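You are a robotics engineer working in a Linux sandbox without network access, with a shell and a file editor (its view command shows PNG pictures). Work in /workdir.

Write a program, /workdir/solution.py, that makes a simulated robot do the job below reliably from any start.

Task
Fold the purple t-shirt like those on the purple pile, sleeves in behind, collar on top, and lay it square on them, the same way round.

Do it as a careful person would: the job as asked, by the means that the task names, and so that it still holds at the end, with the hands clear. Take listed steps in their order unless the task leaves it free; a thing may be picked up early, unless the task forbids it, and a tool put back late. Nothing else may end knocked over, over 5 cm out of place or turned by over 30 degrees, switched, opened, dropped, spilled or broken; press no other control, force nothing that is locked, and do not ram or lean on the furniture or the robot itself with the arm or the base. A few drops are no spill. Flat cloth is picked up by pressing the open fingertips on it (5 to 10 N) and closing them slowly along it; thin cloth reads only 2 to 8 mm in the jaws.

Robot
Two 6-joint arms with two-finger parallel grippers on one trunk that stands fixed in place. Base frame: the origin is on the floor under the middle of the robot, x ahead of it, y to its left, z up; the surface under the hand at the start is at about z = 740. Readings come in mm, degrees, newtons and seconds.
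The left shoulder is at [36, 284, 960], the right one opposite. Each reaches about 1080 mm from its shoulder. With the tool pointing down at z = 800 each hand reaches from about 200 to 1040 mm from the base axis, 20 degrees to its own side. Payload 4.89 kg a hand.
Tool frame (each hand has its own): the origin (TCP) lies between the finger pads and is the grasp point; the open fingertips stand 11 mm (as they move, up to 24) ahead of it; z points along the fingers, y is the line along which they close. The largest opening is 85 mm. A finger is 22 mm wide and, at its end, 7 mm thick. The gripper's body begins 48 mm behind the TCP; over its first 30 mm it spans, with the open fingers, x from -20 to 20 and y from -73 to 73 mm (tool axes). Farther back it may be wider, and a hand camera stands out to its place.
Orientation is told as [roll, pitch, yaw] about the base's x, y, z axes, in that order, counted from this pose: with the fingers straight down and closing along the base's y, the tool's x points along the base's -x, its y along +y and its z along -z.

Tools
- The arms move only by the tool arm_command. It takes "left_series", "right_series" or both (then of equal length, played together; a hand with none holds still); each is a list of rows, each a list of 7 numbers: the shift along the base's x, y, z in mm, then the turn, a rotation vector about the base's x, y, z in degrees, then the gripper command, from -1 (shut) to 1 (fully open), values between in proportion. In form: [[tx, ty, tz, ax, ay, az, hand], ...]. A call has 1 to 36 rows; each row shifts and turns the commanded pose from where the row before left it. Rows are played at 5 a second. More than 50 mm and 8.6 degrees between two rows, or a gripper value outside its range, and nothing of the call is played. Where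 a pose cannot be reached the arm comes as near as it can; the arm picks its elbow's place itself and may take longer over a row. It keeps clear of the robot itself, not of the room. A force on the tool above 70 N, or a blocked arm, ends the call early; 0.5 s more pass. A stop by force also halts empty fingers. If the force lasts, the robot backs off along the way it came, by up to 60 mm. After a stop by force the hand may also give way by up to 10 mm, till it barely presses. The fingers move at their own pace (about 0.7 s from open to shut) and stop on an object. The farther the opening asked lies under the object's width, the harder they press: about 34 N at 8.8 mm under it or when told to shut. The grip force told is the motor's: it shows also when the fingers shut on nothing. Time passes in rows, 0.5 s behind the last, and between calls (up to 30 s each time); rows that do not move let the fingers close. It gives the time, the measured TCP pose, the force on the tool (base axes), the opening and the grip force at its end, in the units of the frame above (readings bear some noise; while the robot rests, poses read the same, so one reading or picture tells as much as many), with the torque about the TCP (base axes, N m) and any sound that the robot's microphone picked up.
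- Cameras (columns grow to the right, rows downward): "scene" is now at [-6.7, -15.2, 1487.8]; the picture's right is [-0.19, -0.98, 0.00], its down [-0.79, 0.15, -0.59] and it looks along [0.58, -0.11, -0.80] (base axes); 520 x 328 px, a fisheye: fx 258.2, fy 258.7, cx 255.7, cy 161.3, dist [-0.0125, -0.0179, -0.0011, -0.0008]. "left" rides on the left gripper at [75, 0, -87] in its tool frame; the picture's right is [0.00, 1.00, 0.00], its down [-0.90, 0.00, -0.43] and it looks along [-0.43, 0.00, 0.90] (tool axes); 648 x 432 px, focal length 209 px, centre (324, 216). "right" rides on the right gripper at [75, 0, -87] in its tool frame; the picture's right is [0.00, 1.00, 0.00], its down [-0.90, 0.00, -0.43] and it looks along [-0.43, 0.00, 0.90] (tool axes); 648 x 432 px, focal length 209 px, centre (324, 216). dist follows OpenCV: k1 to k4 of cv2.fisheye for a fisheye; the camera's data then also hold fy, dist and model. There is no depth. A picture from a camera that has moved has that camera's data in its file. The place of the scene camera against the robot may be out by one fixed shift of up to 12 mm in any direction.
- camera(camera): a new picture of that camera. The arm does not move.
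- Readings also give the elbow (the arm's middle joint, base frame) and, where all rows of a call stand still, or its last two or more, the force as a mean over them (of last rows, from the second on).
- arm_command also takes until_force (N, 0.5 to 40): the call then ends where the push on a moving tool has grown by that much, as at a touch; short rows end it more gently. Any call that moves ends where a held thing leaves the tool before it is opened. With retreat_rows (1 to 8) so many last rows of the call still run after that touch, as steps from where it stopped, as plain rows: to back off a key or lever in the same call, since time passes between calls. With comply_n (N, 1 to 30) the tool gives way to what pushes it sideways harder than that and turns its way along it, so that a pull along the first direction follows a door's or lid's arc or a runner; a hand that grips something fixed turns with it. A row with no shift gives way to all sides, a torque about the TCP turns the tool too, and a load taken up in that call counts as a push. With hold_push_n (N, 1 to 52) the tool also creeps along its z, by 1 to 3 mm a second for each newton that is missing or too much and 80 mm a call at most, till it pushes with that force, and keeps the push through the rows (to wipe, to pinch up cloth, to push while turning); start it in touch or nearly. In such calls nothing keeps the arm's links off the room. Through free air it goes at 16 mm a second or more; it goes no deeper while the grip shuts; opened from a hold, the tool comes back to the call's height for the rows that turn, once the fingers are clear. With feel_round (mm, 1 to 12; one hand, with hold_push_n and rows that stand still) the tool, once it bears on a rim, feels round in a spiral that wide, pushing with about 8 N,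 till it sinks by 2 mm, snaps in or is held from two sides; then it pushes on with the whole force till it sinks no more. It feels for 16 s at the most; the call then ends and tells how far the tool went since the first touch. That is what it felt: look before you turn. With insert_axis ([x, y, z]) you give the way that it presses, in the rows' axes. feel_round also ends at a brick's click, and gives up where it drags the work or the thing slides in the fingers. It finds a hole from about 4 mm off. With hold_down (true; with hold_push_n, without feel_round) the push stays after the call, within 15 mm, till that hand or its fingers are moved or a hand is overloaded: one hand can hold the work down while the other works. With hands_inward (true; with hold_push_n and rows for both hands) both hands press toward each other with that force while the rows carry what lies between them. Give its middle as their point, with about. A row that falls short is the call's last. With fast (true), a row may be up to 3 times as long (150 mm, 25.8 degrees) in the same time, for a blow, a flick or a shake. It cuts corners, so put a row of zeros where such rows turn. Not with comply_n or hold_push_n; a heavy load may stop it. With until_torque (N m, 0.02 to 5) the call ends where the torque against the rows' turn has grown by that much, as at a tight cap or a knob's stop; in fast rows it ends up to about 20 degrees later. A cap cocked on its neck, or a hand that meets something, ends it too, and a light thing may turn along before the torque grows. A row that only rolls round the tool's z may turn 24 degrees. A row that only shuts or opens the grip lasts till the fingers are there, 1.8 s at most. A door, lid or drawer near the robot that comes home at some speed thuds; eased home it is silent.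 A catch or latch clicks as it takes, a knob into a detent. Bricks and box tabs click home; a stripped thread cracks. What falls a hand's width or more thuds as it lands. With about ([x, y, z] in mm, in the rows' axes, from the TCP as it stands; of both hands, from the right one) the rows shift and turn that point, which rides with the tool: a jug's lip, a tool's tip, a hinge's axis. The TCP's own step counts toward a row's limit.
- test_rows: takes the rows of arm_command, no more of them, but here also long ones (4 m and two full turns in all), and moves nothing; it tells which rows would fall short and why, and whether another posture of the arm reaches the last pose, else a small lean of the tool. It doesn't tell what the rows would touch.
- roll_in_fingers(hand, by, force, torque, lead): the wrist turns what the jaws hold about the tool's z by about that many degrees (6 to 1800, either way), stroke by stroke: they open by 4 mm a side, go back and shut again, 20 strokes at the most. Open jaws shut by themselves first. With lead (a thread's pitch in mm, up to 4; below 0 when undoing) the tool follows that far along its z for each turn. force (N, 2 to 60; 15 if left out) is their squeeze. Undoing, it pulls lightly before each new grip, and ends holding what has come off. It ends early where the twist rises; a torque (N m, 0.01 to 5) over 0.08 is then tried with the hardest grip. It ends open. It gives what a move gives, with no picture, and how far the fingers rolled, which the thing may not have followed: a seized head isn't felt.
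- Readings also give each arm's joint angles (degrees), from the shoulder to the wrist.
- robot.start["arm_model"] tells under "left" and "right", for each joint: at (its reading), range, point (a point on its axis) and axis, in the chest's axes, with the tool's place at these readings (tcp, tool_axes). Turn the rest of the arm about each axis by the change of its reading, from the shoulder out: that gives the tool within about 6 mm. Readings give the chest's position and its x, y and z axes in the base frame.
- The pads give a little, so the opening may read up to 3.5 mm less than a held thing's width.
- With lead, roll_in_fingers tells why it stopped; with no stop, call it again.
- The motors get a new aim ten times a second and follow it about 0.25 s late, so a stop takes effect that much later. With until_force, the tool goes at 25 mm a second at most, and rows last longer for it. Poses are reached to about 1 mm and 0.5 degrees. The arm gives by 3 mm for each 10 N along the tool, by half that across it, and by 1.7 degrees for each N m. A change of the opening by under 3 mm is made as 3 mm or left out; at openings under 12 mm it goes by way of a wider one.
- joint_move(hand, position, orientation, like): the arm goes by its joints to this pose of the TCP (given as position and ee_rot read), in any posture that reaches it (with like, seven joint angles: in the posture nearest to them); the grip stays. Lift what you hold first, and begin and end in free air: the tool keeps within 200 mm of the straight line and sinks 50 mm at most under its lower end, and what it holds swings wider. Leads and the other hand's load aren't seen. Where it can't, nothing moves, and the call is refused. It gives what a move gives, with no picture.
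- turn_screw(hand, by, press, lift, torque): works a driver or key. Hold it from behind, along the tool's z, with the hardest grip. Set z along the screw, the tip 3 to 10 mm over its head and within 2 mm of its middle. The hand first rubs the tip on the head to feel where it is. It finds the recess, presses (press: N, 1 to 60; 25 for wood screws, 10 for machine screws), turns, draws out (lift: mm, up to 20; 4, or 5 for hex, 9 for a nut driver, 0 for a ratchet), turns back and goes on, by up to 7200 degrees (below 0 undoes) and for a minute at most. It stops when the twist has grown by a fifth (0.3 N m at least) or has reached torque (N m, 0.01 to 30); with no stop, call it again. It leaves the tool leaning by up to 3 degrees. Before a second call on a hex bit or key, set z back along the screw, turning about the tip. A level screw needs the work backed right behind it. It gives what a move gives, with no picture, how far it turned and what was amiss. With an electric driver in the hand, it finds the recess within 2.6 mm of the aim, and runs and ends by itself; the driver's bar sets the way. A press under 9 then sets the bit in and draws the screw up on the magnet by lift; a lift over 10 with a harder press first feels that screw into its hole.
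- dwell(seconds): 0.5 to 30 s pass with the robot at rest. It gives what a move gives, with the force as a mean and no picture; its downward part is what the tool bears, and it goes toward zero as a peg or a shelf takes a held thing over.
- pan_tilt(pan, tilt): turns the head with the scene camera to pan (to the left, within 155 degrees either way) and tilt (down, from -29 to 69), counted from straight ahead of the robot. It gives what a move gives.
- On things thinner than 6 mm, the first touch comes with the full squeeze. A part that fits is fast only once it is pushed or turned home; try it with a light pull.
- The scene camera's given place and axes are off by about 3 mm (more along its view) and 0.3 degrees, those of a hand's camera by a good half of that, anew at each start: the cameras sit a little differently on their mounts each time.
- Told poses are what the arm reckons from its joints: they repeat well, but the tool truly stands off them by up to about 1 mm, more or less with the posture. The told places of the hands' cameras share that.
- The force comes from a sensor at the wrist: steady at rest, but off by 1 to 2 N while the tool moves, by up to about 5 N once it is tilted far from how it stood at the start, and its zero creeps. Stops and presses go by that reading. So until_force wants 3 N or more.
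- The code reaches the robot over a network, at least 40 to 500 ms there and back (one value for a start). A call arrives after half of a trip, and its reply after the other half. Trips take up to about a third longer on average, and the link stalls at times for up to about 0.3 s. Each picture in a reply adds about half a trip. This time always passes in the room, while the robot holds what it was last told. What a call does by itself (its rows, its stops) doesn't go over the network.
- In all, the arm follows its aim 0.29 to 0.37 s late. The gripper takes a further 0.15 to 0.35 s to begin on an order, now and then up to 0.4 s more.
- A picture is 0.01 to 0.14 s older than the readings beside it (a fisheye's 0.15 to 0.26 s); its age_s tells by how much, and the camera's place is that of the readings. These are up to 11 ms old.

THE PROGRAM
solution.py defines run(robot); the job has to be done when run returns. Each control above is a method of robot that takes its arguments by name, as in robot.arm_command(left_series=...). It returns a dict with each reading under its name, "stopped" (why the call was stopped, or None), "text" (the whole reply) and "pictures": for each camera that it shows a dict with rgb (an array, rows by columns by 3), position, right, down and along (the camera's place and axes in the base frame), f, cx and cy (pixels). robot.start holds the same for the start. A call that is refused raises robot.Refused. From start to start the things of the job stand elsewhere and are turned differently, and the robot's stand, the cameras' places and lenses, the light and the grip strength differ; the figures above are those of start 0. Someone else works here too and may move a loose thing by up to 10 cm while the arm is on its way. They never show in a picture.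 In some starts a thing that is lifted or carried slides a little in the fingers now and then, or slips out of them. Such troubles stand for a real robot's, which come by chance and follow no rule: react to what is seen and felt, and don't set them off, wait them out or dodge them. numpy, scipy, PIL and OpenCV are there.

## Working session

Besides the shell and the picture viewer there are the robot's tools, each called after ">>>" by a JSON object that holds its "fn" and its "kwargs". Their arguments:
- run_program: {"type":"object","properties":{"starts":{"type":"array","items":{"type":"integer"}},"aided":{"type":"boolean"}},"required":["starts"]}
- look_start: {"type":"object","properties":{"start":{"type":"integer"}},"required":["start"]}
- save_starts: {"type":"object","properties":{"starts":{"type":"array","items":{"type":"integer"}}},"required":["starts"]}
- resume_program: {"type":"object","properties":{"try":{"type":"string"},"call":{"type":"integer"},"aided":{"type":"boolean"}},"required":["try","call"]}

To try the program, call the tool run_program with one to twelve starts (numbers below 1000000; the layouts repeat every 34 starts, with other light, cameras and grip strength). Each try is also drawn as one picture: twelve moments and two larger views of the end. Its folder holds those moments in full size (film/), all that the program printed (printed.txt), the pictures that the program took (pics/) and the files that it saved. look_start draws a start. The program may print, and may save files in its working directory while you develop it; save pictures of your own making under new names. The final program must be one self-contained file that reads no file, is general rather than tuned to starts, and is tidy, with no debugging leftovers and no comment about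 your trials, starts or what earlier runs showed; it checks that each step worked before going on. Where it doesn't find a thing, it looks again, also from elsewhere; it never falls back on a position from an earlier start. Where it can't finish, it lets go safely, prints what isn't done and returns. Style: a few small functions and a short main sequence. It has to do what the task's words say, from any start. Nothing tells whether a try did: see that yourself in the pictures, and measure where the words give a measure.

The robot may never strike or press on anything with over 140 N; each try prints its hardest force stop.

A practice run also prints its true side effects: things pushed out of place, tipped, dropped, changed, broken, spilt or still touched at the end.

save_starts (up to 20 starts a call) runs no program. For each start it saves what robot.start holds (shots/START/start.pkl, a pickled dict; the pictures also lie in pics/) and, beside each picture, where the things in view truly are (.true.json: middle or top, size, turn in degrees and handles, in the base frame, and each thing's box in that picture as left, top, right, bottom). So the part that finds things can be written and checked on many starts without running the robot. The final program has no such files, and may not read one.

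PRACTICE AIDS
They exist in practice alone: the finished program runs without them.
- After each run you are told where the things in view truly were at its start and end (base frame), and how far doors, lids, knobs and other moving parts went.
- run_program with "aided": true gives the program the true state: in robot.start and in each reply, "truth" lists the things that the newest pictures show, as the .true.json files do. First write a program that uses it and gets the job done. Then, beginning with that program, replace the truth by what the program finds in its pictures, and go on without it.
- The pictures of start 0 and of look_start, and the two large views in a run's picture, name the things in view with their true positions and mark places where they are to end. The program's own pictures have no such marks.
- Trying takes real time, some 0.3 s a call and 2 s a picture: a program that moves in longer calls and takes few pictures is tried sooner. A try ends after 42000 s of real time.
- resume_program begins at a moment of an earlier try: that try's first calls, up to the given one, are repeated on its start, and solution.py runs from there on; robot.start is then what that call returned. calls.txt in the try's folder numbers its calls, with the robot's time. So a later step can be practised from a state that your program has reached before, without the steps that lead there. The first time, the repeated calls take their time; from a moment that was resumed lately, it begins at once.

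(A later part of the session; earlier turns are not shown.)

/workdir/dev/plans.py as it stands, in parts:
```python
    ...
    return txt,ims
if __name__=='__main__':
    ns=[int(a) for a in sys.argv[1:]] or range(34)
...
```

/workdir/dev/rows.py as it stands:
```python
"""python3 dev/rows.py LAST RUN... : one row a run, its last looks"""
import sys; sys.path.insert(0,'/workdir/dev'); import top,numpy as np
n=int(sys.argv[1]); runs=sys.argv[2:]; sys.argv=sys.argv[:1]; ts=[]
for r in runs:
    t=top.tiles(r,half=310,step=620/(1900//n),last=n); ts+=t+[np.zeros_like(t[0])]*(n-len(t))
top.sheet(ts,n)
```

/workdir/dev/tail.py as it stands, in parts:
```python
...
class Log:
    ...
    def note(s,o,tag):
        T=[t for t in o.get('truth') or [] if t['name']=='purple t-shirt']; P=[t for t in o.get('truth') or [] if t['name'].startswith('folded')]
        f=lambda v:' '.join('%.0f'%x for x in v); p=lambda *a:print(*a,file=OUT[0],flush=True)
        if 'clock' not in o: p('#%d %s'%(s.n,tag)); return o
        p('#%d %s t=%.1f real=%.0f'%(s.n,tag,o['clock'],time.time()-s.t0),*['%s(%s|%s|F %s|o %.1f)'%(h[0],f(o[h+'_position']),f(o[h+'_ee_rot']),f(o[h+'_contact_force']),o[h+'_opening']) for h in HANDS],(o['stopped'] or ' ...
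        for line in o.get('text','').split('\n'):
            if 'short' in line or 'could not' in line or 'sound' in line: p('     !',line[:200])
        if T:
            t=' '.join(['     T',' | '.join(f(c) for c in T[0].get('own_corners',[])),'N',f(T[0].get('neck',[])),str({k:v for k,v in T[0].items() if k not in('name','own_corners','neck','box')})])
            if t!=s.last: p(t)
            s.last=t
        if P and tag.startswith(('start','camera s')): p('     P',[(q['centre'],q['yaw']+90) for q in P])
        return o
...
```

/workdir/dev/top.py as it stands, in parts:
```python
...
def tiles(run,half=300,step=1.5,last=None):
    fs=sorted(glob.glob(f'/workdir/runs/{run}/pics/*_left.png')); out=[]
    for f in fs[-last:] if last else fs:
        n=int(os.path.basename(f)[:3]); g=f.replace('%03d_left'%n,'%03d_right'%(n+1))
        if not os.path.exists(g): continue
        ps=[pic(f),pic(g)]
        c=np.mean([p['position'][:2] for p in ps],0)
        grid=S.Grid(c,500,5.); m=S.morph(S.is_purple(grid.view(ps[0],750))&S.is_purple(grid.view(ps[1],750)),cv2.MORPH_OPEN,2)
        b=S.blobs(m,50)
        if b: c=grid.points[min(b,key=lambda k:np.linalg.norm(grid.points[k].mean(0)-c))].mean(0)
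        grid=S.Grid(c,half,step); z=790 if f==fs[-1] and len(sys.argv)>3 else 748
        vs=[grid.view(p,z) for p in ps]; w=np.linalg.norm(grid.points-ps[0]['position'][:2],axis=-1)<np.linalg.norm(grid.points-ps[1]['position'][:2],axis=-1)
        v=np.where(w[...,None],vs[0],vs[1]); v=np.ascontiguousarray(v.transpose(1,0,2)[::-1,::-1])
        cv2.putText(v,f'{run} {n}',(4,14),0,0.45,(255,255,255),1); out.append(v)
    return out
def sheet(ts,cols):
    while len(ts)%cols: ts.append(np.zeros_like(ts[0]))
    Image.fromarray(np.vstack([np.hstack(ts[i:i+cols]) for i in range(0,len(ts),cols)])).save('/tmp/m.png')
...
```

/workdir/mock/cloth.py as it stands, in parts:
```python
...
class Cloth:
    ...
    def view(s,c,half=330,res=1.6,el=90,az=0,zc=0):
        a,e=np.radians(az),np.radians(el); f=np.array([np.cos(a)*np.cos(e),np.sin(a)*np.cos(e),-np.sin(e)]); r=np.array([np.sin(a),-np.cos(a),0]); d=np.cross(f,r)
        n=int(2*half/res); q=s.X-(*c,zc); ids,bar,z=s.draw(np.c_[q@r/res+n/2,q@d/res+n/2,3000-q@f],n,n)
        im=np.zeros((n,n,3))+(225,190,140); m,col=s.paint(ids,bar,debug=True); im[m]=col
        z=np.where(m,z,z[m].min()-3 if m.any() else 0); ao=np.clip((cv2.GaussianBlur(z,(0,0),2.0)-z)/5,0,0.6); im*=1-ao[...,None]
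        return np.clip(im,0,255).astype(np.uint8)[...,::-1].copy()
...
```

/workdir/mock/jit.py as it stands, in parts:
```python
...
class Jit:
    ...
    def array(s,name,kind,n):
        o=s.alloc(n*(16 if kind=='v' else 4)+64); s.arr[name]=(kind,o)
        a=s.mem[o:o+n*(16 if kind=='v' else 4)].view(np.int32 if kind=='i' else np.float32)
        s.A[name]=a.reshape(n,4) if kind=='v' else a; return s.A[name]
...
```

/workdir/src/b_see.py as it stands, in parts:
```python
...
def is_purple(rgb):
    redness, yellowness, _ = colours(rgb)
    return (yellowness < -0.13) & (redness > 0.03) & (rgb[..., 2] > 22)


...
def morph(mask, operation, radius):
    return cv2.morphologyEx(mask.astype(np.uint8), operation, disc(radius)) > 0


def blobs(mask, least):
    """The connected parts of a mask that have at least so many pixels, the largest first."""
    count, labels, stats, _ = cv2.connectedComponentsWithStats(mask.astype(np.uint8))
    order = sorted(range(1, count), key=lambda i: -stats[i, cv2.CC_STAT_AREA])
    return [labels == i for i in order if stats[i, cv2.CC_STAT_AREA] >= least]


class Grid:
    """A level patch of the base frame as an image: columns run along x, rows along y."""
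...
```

View /tmp/m.png

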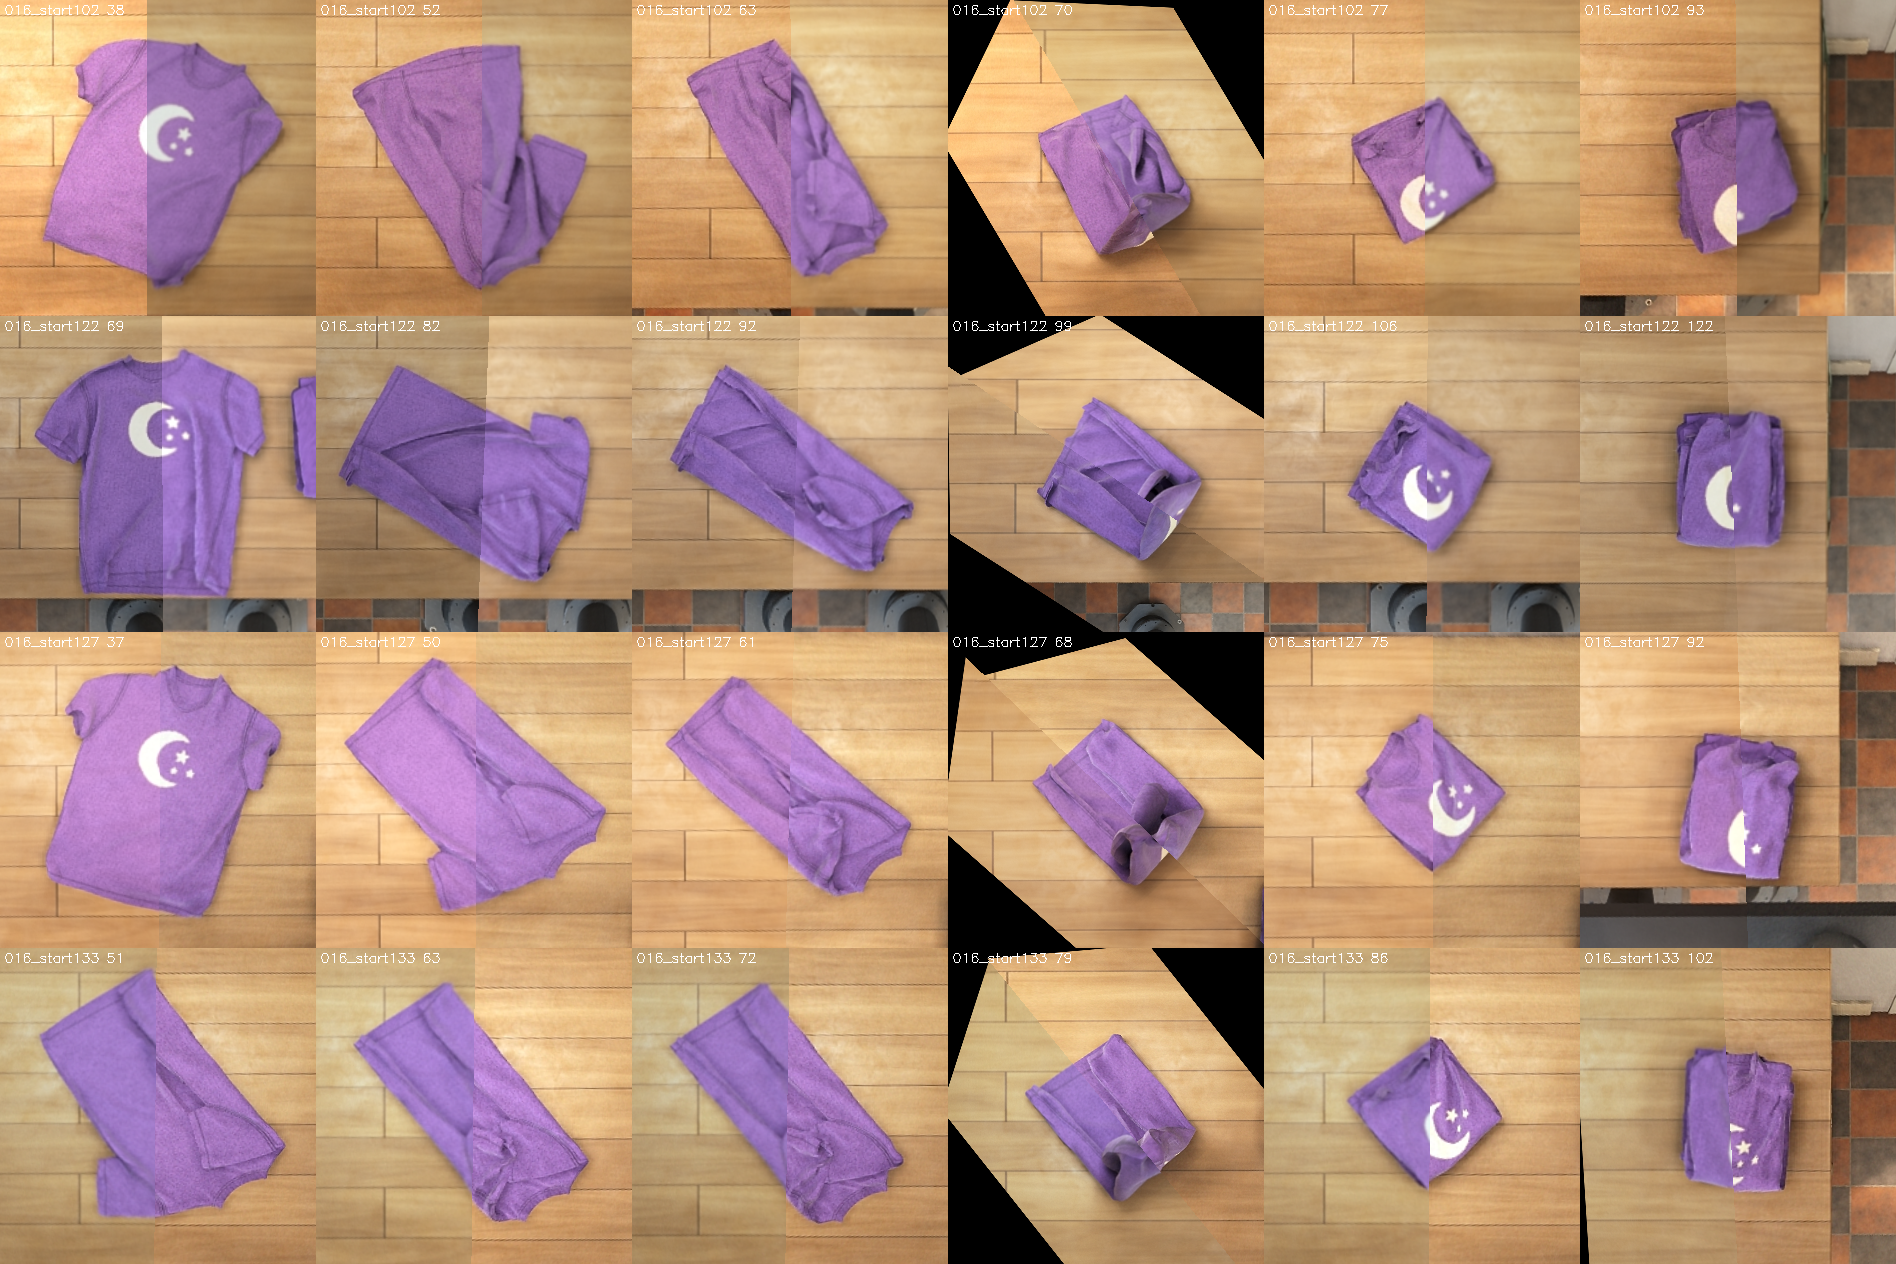

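```bash
cd /workdir; cat > dev/zoom.py <<'E'
"""python3 dev/zoom.py RUN:n[l|r][@z] ... : single-camera rectified zooms"""
import sys,re,glob; sys.path[:0]=['/workdir/dev','/workdir']; import top,numpy as np,cv2,solution as S
def zoom(run,n,z=None,half=170,size=470):
    f=glob.glob(f'/workdir/runs/{run}/pics/%03d_*.png'%n)[0]; p=top.pic(f); z=z or 760
    c=np.array(p['position'][:2])+np.array(p['along'][:2])*250
    grid=S.Grid(c,500,5.); m=S.morph(S.is_purple(grid.view(p,z)),cv2.MORPH_OPEN,2)
    c=grid.points[min(S.blobs(m,300),key=lambda k:np.linalg.norm(grid.points[k].mean(0)-c))].mean(0)
    grid=S.Grid(c,half,2*half/size); v=np.ascontiguousarray(grid.view(p,z)[:size,:size].transpose(1,0,2)[::-1,::-1])
    v=np.uint8(np.clip((v/255.)**1.3*1.15,0,1)*255); cv2.putText(v,f'{run} {n}',(4,14),0,0.5,(255,255,255),1); return v
if __name__=='__main__':
    ts=[]; cols=int(sys.argv[1])
    for a in sys.argv[2:]:
        run,ns=a.split(':')
        for q in ns.split(','):
            m=re.match(r'(\d+)(?:@(\d+))?(?:/(\d+))?',q); ts.append(zoom(run,int(m[1]),m[2] and int(m[2]),int(m[3] or 170),1900//cols))
    top.sheet(ts,cols)
E
rm -f /tmp/m.png; python3 dev/zoom.py 5 016_start122:93@748/280,106,107,122@800,123@800 016_start127:62@748/280,75,76,92@800,93@800 016_start133:73@748/280,86,87,102@800,103@800 015_start24:90@748/280,103,104,118@800,119@800; for s in 127 133 122; do echo $s; awk '/== strip/{f=1} f' runs/016_start$s/log.txt | grep -E '^#.*arm_co' | cut -c1-170 | head -22; done
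```

```text
127
#51 arm_co  t=135.2 real=2963 l(481 91 774|0 -0 -42|F -0 0 1|o 38.4) r(596 -28 774|0 0 138|F 0 0 1|o 38.1) 
#52 arm_co  t=138.5 real=3053 l(481 91 768|0 -0 -41|F -1 1 9|o 1.6) r(596 -27 768|-0 0 139|F 1 2 10|o 4.5) 
#53 arm_co  t=142.7 real=3180 l(517 132 938|0 0 -41|F 0 0 0|o 1.6) r(630 13 937|0 -0 138|F -0 -0 -0|o 3.5) 
#56 arm_co  t=147.6 real=3321 l(672 282 780|-25 -0 -41|F 3 1 2|o 1.6) r(793 176 782|-10 7 138|F -1 1 2|o 3.5) 
#57 arm_co  t=149.4 real=3406 l(672 282 780|-25 -0 -41|F 3 1 1|o 23.7) r(794 176 782|-10 7 138|F -0 1 1|o 23.7) 
#58 arm_co  t=151.4 real=3487 l(676 287 893|-0 -0 -41|F 1 0 0|o 23.7) r(787 173 896|-11 4 138|F 0 1 -0|o 23.7) 
#59 arm_co  t=154.0 real=3501 l(672 288 1192|-0 0 -90|F 0 -0 0|o 84.8) r(672 28 1192|-0 -0 90|F 0 0 1|o 85.1) 
#63 arm_co  t=159.0 real=3517 l(672 288 1192|-0 0 -90|F 0 -0 1|o 84.8) r(370 -196 1011|-0 -0 90|F 0 0 1|o 85.1) 
#65 arm_co  t=164.4 real=3545 l(678 285 777|0 0 -43|F 0 -0 1|o 51.5) r(799 183 781|0 -16 -7|F 0 1 1|o 52.5) 
#66 arm_co  t=171.0 real=3898 l(678 285 771|-0 0 -43|F 1 -2 11|o 4.8) r(799 183 772|0 -16 -7|F 1 2 11|o 6.7) 
#67 arm_co  t=174.6 real=4168 l(554 152 1041|0 0 -43|F 0 -0 -0|o 4.5) r(681 47 1039|0 0 -7|F 0 0 -0|o 6.4) 
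#68 arm_co  t=179.2 real=4379 l(239 -136 1059|-0 0 -98|F 1 -0 -1|o 4.5) r(225 -300 1058|-0 0 -62|F 1 0 0|o 6.4) 
#70 arm_co  t=184.1 real=4538 l(445 -166 818|-20 -0 -98|F 0 0 1|o 4.5) r(430 -329 819|-17 12 -64|F 1 -2 2|o 6.1) 
#71 arm_co  t=186.1 real=4652 l(445 -166 818|-20 -0 -98|F 1 -0 1|o 30.4) r(430 -329 818|-17 11 -64|F 1 -1 1|o 30.1) 
#72 arm_co  t=187.9 real=4706 l(449 -166 931|-0 0 -98|F 1 -0 0|o 30.4) r(434 -330 932|0 0 -62|F 1 0 0|o 30.1) 
#73 arm_co  t=192.9 real=4717 l(370 -108 1192|-0 -0 -90|F 1 -0 -0|o 85.1) r(386 -365 1192|-0 -0 90|F 1 0 -0|o 85.1) 
#76 arm_co  t=197.7 real=4731 l(440 450 1181|-0 -0 0|F 0 -0 1|o 85.1) r(440 -450 1182|-0 0 0|F 0 0 0|o 85.1) 
133
#51 arm_co  t=135.5 real=2792 l(495 52 774|-0 0 -52|F -0 -0 0|o 38.4) r(590 -81 774|0 -0 129|F -0 -1 0|o 38.1) 
#52 arm_co  t=138.2 real=2863 l(496 53 768|0 -0 -52|F 1 1 9|o 0.0) r(590 -81 768|-0 -0 129|F 0 0 10|o 3.1) 
#53 arm_co  t=140.9 real=2954 l(497 53 768|0 0 -52|F -1 0 1|o 34.0) r(590 -81 768|-0 -0 129|F -0 -0 0|o 34.3) 
#54 arm_co  t=142.5 real=2985 l(495 53 879|-0 0 -52|F -0 -0 -0|o 34.0) r(590 -81 879|0 0 129|F -0 -1 0|o 34.3) 
#55 arm_co  t=145.5 real=2993 l(714 250 1192|0 0 -90|F -1 -0 0|o 84.7) r(712 -10 1192|-2 -1 90|F -1 -1 0|o 85.3) 
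#59 arm_co  t=151.2 real=3016 l(492 50 774|0 -0 -51|F -0 0 1|o 38.4) r(598 -76 774|0 -0 128|F -1 -1 1|o 38.1) 
#60 arm_co  t=153.7 real=3100 l(493 49 767|0 -0 -52|F 1 -1 9|o 2.7) r(599 -75 768|-0 0 128|F -0 0 10|o 4.8) 
#61 arm_co  t=157.9 real=3245 l(528 81 938|-0 0 -52|F 0 -0 0|o 2.4) r(634 -46 937|0 0 128|F -1 -1 0|o 4.8) 
#64 arm_co  t=162.5 real=3422 l(688 212 781|-25 -0 -52|F 1 0 -1|o 2.4) r(781 77 782|7 3 128|F -1 -1 2|o 4.8) 
#65 arm_co  t=164.3 real=3508 l(687 211 781|-25 -0 -52|F 1 0 -1|o 30.3) r(781 77 782|7 3 128|F 0 -1 1|o 29.6) 
#66 arm_co  t=165.5 real=3560 l(712 232 794|-25 -0 -52|F 0 0 -2|o 30.3) r(794 88 790|7 3 128|F -1 -0 0|o 29.6) 
#67 arm_co  t=168.6 real=3624 l(663 217 1193|-0 0 -90|F -0 -0 -0|o 84.7) r(663 -44 1192|0 -0 90|F -1 -2 0|o 84.7) 
#71 arm_co  t=173.3 real=3639 l(663 216 1192|-0 0 -90|F -0 -0 0|o 84.7) r(648 -291 1012|0 -0 90|F -0 -0 0|o 84.7) 
#73 arm_co  t=177.7 real=3664 l(692 216 778|0 0 -51|F 0 -0 1|o 51.7) r(785 81 778|0 0 129|F -1 -1 -0|o 52.0) 
#74 arm_co  t=184.3 real=4060 l(692 216 772|0 -0 -51|F 0 -2 10|o 6.1) r(786 80 772|-0 0 129|F -0 -1 10|o 6.5) 
#75 arm_co  t=187.8 real=4272 l(558 106 1026|0 0 -51|F 0 -0 -0|o 5.1) r(651 -30 1024|0 0 129|F -1 -0 -0|o 6.5) 
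#76 arm_co  t=192.1 real=4415 l(547 -244 1043|-0 0 -97|F -0 -0 -0|o 5.1) r(514 -404 1043|-0 0 83|F -1 -0 -1|o 6.1) 
#78 arm_co  t=198.4 real=4692 l(730 -262 820|8 -11 -98|F -1 0 2|o 5.1) r(705 -429 818|20 0 83|F -0 -1 1|o 5.1) 
#79 arm_co  t=200.0 real=4744 l(730 -263 818|8 -11 -98|F 1 0 0|o 36.4) r(705 -429 818|20 0 83|F -0 -1 -0|o 36.4) 
#80 arm_co  t=201.4 real=4775 l(753 -265 829|8 -11 -98|F 0 -0 -0|o 36.4) r(738 -433 832|20 0 83|F 0 -0 0|o 36.4) 
#81 arm_co  t=204.2 real=4802 l(647 -206 1191|14 -11 -92|F -0 -0 0|o 85.3) r(652 -469 1192|-0 -0 90|F -0 -1 -0|o 84.7) 
#84 arm_co  t=209.7 real=4815 l(440 449 1181|-0 0 0|F 0 -0 0|o 85.3) r(441 -450 1181|0 -0 0|F -0 -1 -1|o 84.7) 
122
#75 arm_co  t=177.4 real=3572 l(439 153 775|-0 0 -33|F -0 -1 1|o 38.0) r(574 58 774|0 -0 148|F 0 -1 -0|o 38.0) 
#76 arm_co  t=183.8 real=3852 l(440 154 768|-0 0 -33|F 1 1 9|o 4.4) r(574 58 768|-0 0 147|F 1 0 10|o 4.0) 
#77 arm_co  t=187.8 real=4068 l(469 199 939|0 0 -33|F 0 -0 1|o 4.0) r(602 103 937|0 -0 147|F 0 -0 -0|o 4.0) 
#80 arm_co  t=191.7 real=4291 l(579 365 780|-25 0 -33|F -0 -0 2|o 4.0) r(713 274 782|-9 7 147|F -0 -1 2|o 4.0) 
#81 arm_co  t=193.2 real=4349 l(579 365 780|-25 -0 -33|F -0 0 1|o 30.0) r(712 274 781|-9 7 147|F -0 -0 1|o 30.0) 
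#82 arm_co  t=194.2 real=4376 l(596 392 794|-25 -0 -33|F -1 -0 2|o 30.0) r(721 287 788|-10 7 147|F 0 -0 -1|o 30.0) 
#83 arm_co  t=197.3 real=4426 l(600 376 1192|0 0 -90|F 0 0 1|o 85.3) r(600 116 1193|-2 -1 90|F 1 0 -1|o 85.3) 
#87 arm_co  t=200.8 real=4438 l(600 376 1192|0 0 -90|F 1 0 2|o 85.3) r(697 -161 1012|-0 -0 90|F 0 -1 -0|o 85.3) 
#89 arm_co  t=204.9 real=4461 l(581 371 778|-0 0 -32|F 0 -0 2|o 52.5) r(713 287 780|0 -18 5|F 0 -0 1|o 52.5) 
#90 arm_co  t=209.1 real=4635 l(581 371 772|-0 -0 -32|F -1 -1 10|o 4.0) r(714 286 770|0 -19 5|F 0 -3 9|o 4.8) 
#91 arm_co  t=212.2 real=4764 l(491 227 1021|0 0 -32|F 0 -0 1|o 4.0) r(631 143 1018|0 0 5|F -0 0 -2|o 4.4) 
#92 arm_co  t=215.7 real=4854 l(588 -114 1039|-0 -0 -90|F 1 -0 0|o 4.0) r(590 -279 1038|-0 0 -54|F 0 -1 0|o 4.4) 
#94 arm_co  t=220.0 real=4959 l(775 -113 819|-7 -5 -90|F -0 -1 2|o 4.0) r(780 -278 818|-16 12 -56|F -1 -0 -1|o 4.4) 
#95 arm_co  t=221.6 real=4983 l(775 -113 818|-7 -5 -90|F 0 -1 1|o 35.9) r(780 -278 818|-16 12 -56|F -0 0 -1|o 36.3) 
#96 arm_co  t=222.6 real=4996 l(795 -112 827|-6 -5 -90|F -1 0 1|o 35.9) r(813 -278 831|-16 12 -56|F 0 -1 -2|o 36.3) 
#97 arm_co  t=227.3 real=5018 l(708 -65 1192|9 -5 -90|F 0 -0 0|o 85.3) r(711 -328 1193|-0 0 90|F 0 -0 -1|o 85.3) 
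#100 arm_co  t=231.6 real=5026 l(439 450 1183|-0 -0 0|F 1 0 0|o 85.3) r(440 -449 1182|0 0 -0|F 1 -1 0|o 85.3) 
```

View /tmp/m.png

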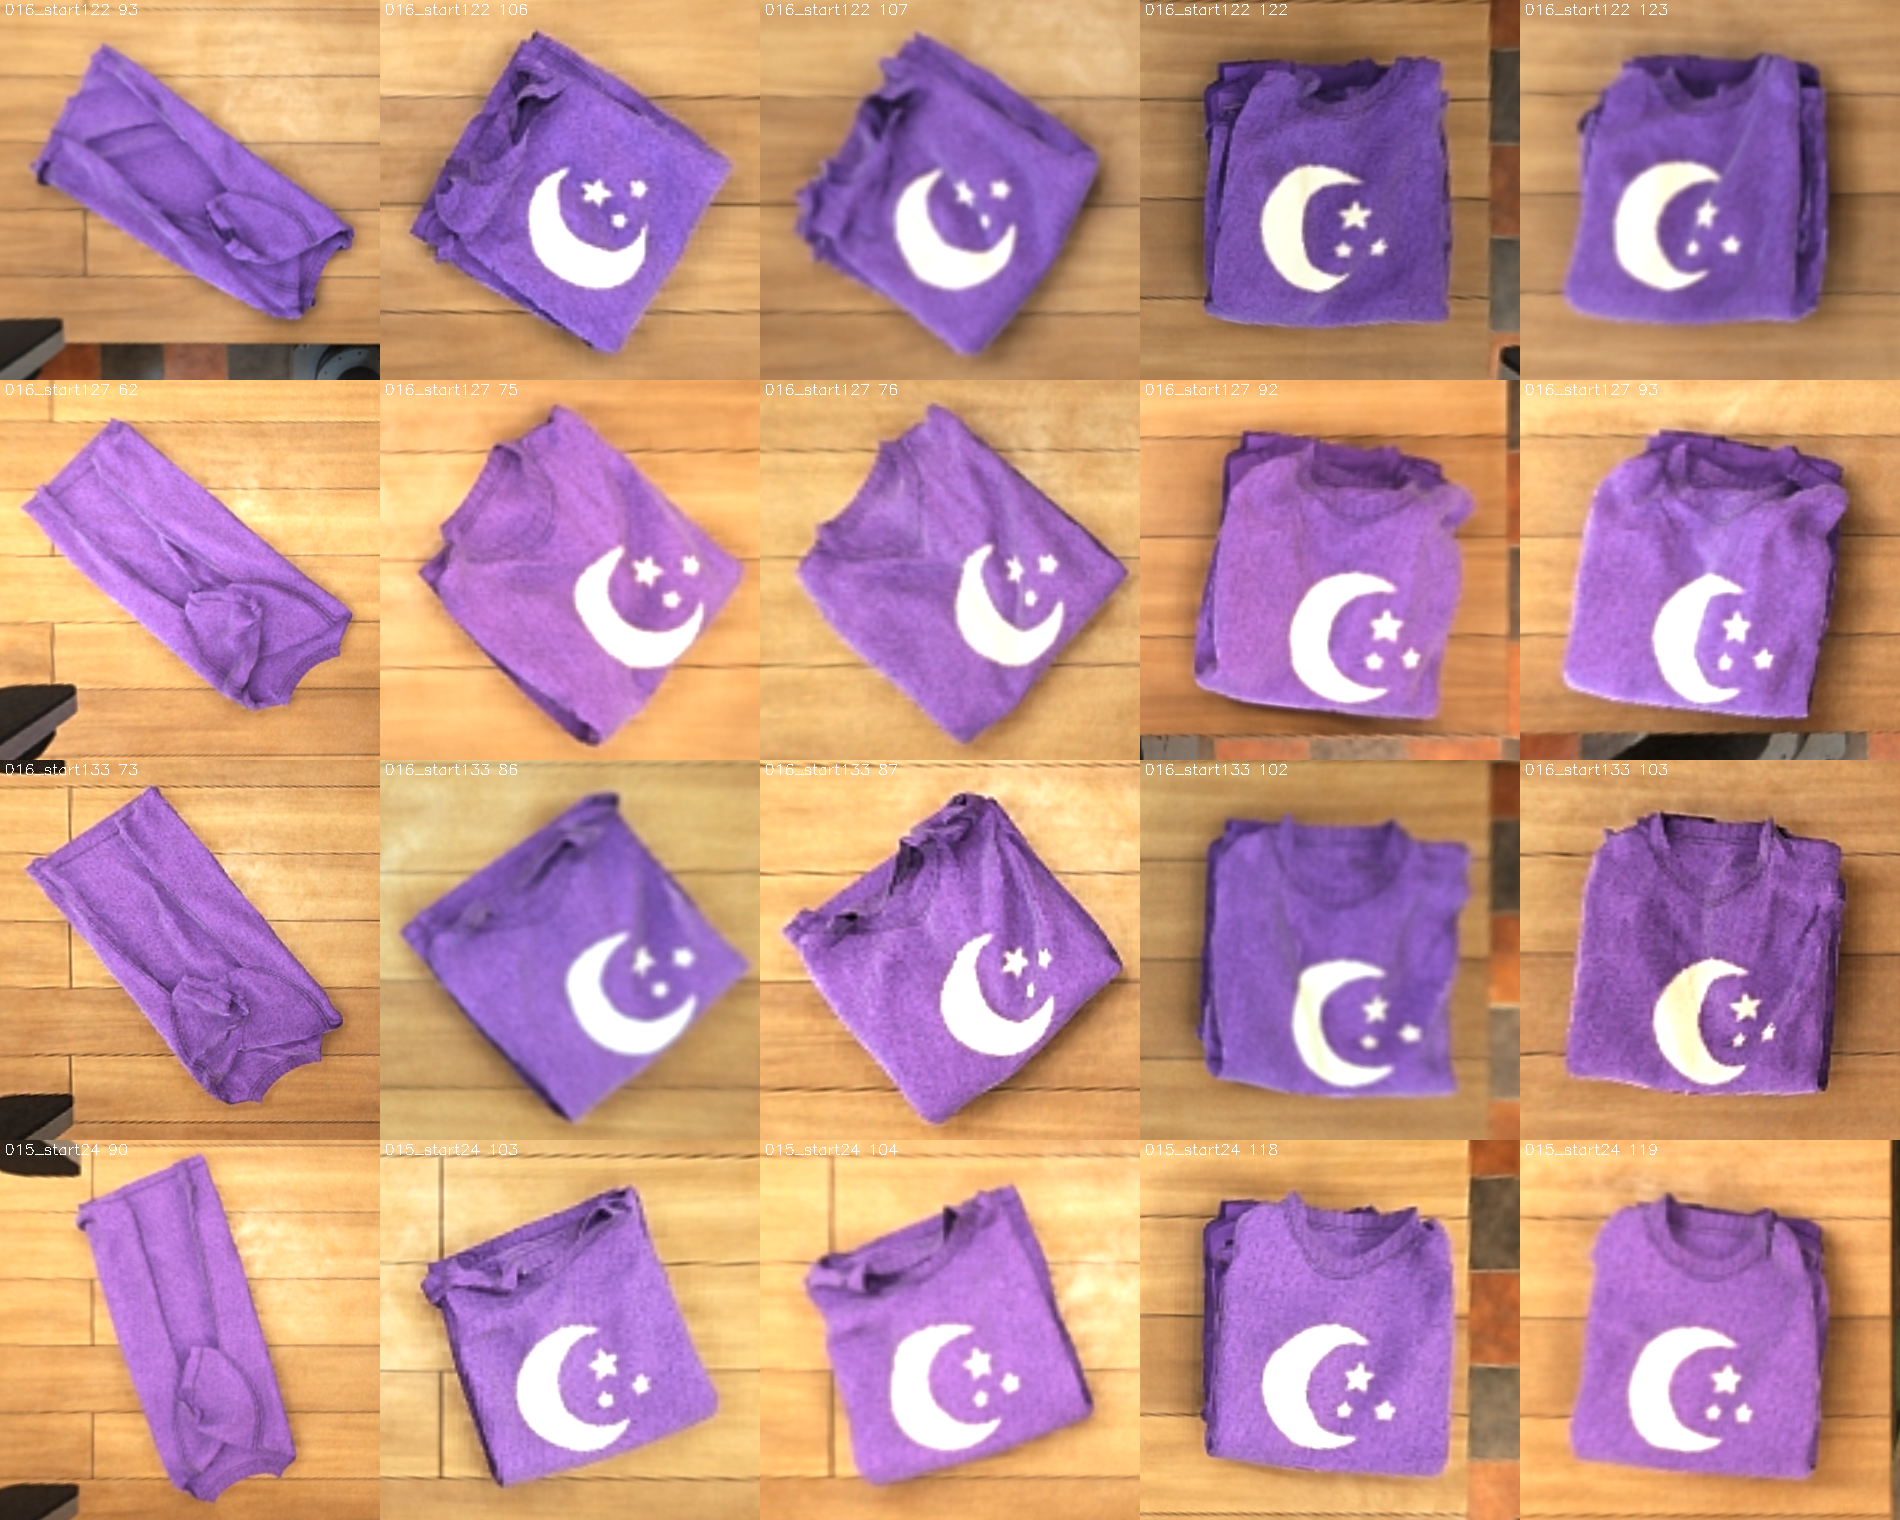

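```bash
cd /workdir; rm -f /tmp/m.png; python3 dev/rows.py 7 016_start106 016_start111 016_start115 016_start118; f(){ grep -vE '^     [TP] |camera' runs/016_start$1/log.txt | grep -A$3 -m$4 "$2" | cut -c1-250; }; echo 115; f 115 '== grips' 6 1; echo 118;  f 118 'plan 2.8' 9 1; echo 102; f 102 '== plan' 14 1; echo 106; f 106 'hem reads 3.7' 10 1; echo 111; f 111 '== plan' 10 1
```

```text
115
== grips ('left', 'right') [340. 146.  45.  30.] [ 346. -112.   45.  -11.]
#53 arm_co  t=130.8 real=3002 l(678 -181 986|6 -6 -71|F 1 -2 -1|o 34.0) r(899 -392 997|-2 4 117|F -3 2 1|o 29.6) stopped in row 8 (right hand): the force on the tool passed its limit at 116 N (the readings are from after the stop); t
== TROUBLE the hands were stopped on their way to the cloth
#54 arm_co  t=132.4 real=3005 l(679 -179 988|6 -6 -71|F 1 -0 0|o 34.0) r(899 -391 997|-2 4 117|F -0 0 -0|o 33.6) 
#55 arm_co  t=134.0 real=3009 l(674 -176 1103|6 -8 -71|F 1 -0 0|o 34.0) r(894 -391 1112|-4 2 117|F -1 0 -0|o 33.6) 
#56 arm_co  t=138.1 real=3017 l(789 298 1192|-0 0 -90|F 1 0 -0|o 85.2) r(784 35 1190|-17 -7 91|F -0 0 -0|o 85.2) 
#60 arm_co  t=141.5 real=3028 l(807 40 1191|15 -4 -91|F 2 -0 1|o 85.2) r(811 -222 1192|-4 -0 90|F -1 0 -0|o 85.2) 
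118
== plan 2.856827311401782 Box(centre=array([813.3, 596.1]), heading=230, length=0, width=0) 1 ['right', 'left']
#66 arm_co  t=167.2 real=3662 l(658 619 770|0 0 -8|F 0 0 0|o 40.1) r(588 213 771|0 0 83|F -1 -0 -1|o 28.1) 
#67 arm_co  t=173.7 real=3888 l(658 619 766|0 0 -8|F -1 -0 7|o 4.3) r(587 213 767|-0 -0 83|F 0 -0 7|o 4.3) 
== hem reads 4.3
#68 arm_co  t=181.2 real=4259 l(733 644 787|-2 -30 -37|F 0 1 0|o 4.3) r(472 332 786|-29 2 53|F -3 0 -2|o 2.4) stopped in row 33 (left hand): the arm was blocked (arm near the other arm); the commanded pose is now the measured one
== TROUBLE the cloth slipped, or a hand was stopped
#69 arm_co  t=183.7 real=4324 l(735 639 788|-2 -29 -37|F 1 -1 1|o 34.3) r(475 328 788|-29 2 52|F -1 -1 -2|o 34.3) 
#70 arm_co  t=185.5 real=4352 l(730 644 902|-0 -0 -38|F 0 0 0|o 34.3) r(470 333 901|-0 0 53|F -0 0 -1|o 34.3) 
#71 arm_co  t=188.8 real=4359 l(555 536 1192|0 0 -90|F 0 1 -0|o 84.7) r(550 272 1191|-13 -13 91|F 0 -1 -1|o 85.2) 
== LOOK 5 area 122875.0 print 0.0 support 845 Box(centre=array([795.2, 612.6]), heading=231.16648978574167, length=0, width=0)
102
== plan 0.5269205714253333 Box(centre=array([745.2, 295.5]), heading=210, length=0, width=0) 1 ['right', 'left']
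#32 arm_co  t=84.9 real=1920 l(399 311 770|0 -0 64|F -0 0 -0|o 40.0) r(776 125 771|0 0 -30|F -0 -0 -1|o 28.4) 
#33 arm_co  t=91.3 real=2083 l(401 311 766|-0 -0 64|F 2 0 10|o 2.7) r(776 124 766|0 0 -30|F -1 -0 6|o 3.2) 
== hem reads 2.7
#34 arm_co  t=100.2 real=2279 l(722 301 850|1 -20 -59|F -1 0 -1|o 3.2) r(365 92 847|15 -11 -116|F 1 0 0|o 3.2) 
#35 arm_co  t=101.8 real=2318 l(682 372 782|-0 -31 -59|F -1 1 -1|o 3.2) r(323 165 778|24 -21 -112|F 1 1 0|o 3.2) 
     ! left hand out of reach, approached as far as the arm can: row 4 (row 4: the arm would meet the other arm; short by 23.0 mm and 3.0 degrees)
     ! right hand out of reach, approached as far as the arm can: row 4 (row 4: the arm would meet the other arm; short by 20.0 mm and 3.0 degrees)
#36 arm_co  t=104.0 real=2359 l(682 372 782|-0 -31 -59|F -0 2 -1|o 24.0) r(323 166 777|24 -21 -112|F 0 0 0|o 24.5) 
#37 arm_co  t=105.2 real=2378 l(675 383 803|-0 -31 -59|F 0 2 -1|o 24.0) r(323 166 778|24 -21 -112|F -0 0 0|o 24.5) 
     ! left hand out of reach, approached as far as the arm can: row 1 (row 1: the arm would meet the other arm; short by 10.0 mm and 0.0 degrees)
     ! right hand out of reach, approached as far as the arm can: row 1 (row 1: the arm would meet the other arm; short by 35.0 mm and 0.0 degrees)
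#38 arm_co  t=111.1 real=2416 l(571 266 1192|0 -0 -90|F 0 0 -0|o 85.2) r(571 7 1192|-0 -0 90|F -0 0 -0|o 85.2) 
== crease 0.024 -111 bent 1.7
== second: middle 82.0 neck [452.  82.] 0.83 seam 279 hem 30 tip [352. 242.]
106
== hem reads 3.7
#54 arm_co  t=140.0 real=2920 l(654 446 804|-0 -26 -49|F -0 -0 -0|o 3.7) r(335 187 796|22 -15 -107|F 0 -0 -0|o 1.7) 
     ! left hand out of reach, approached as far as the arm can: row 36 (row 36: the arm would meet the other arm; short by 30.0 mm and 5.0 degrees)
     ! right hand out of reach, approached as far as the arm can: row 36 (row 36: the arm would meet the other arm; short by 20.0 mm and 3.0 degrees)
#55 arm_co  t=140.6 real=2938 l(654 445 804|-0 -26 -49|F -0 -0 -0|o 3.7) r(335 187 796|22 -15 -107|F -0 -1 0|o 1.7) stopped in row 1 (left hand): the arm was blocked (arm near the other arm); the commanded pose is now the measured one
     ! left hand out of reach, approached as far as the arm can: row 1 (row 1: the arm would meet the other arm; short by 22.0 mm and 3.0 degrees)
     ! right hand out of reach, approached as far as the arm can: row 1 (row 1: the arm would meet the other arm; short by 21.0 mm and 3.0 degrees)
== TROUBLE the cloth slipped, or a hand was stopped
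#56 arm_co  t=142.5 real=2981 l(654 445 804|-0 -26 -49|F -0 -0 -0|o 34.3) r(336 187 796|22 -15 -107|F -0 -0 0|o 33.7) 
#57 arm_co  t=143.5 real=2984 l(644 458 836|-0 -26 -49|F -0 -0 -0|o 34.3) r(334 188 798|22 -15 -107|F 0 -1 0|o 33.7) 
     ! right hand out of reach, approached as far as the arm can: row 1 (row 1: the arm would meet the other arm; short by 32.0 mm and 0.0 degrees)
111
== plan 1.1807848292941696 Box(centre=array([609., 520.]), heading=240, length=0, width=0) 1 ['right', 'left']
#44 arm_co  t=104.2 real=2328 l(524 481 771|0 0 49|F 0 0 1|o 40.3) r(825 211 773|0 -25 9|F -0 1 -1|o 27.9) 
#45 arm_co  t=110.5 real=2473 l(524 481 766|-0 -0 49|F 1 -0 6|o 4.0) r(825 211 767|0 -26 9|F -1 -0 7|o 2.1) 
== hem reads 4.0
#46 arm_co  t=117.5 real=2631 l(543 539 804|0 -25 -30|F 1 -0 1|o 4.0) r(344 188 806|17 -18 -73|F -0 1 -1|o 2.1) 
     ! right hand out of reach, approached as far as the arm can: row 31 (row 31: the arm would meet the other arm; short by 5.0 mm and 1.0 degrees)
== TROUBLE the cloth slipped, or a hand was stopped
#47 arm_co  t=119.1 real=2670 l(543 539 804|0 -25 -30|F 1 0 1|o 34.0) r(344 187 806|17 -18 -73|F -1 1 -1|o 34.0) 
#48 arm_co  t=120.8 real=2674 l(538 542 918|-0 -0 -29|F -0 0 -0|o 34.0) r(339 190 920|0 -0 -70|F -0 -0 -0|o 34.0) 
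#49 arm_co  t=125.9 real=2686 l(620 412 1192|0 0 -90|F -0 0 -0|o 85.3) r(618 151 1190|-6 -5 90|F -0 1 -0|o 85.3) 
== LOOK 4 area 113950.0 print 0.0 support 623 Box(centre=array([592. , 540.5]), heading=245.06676874501005, length=0, width=0)
```

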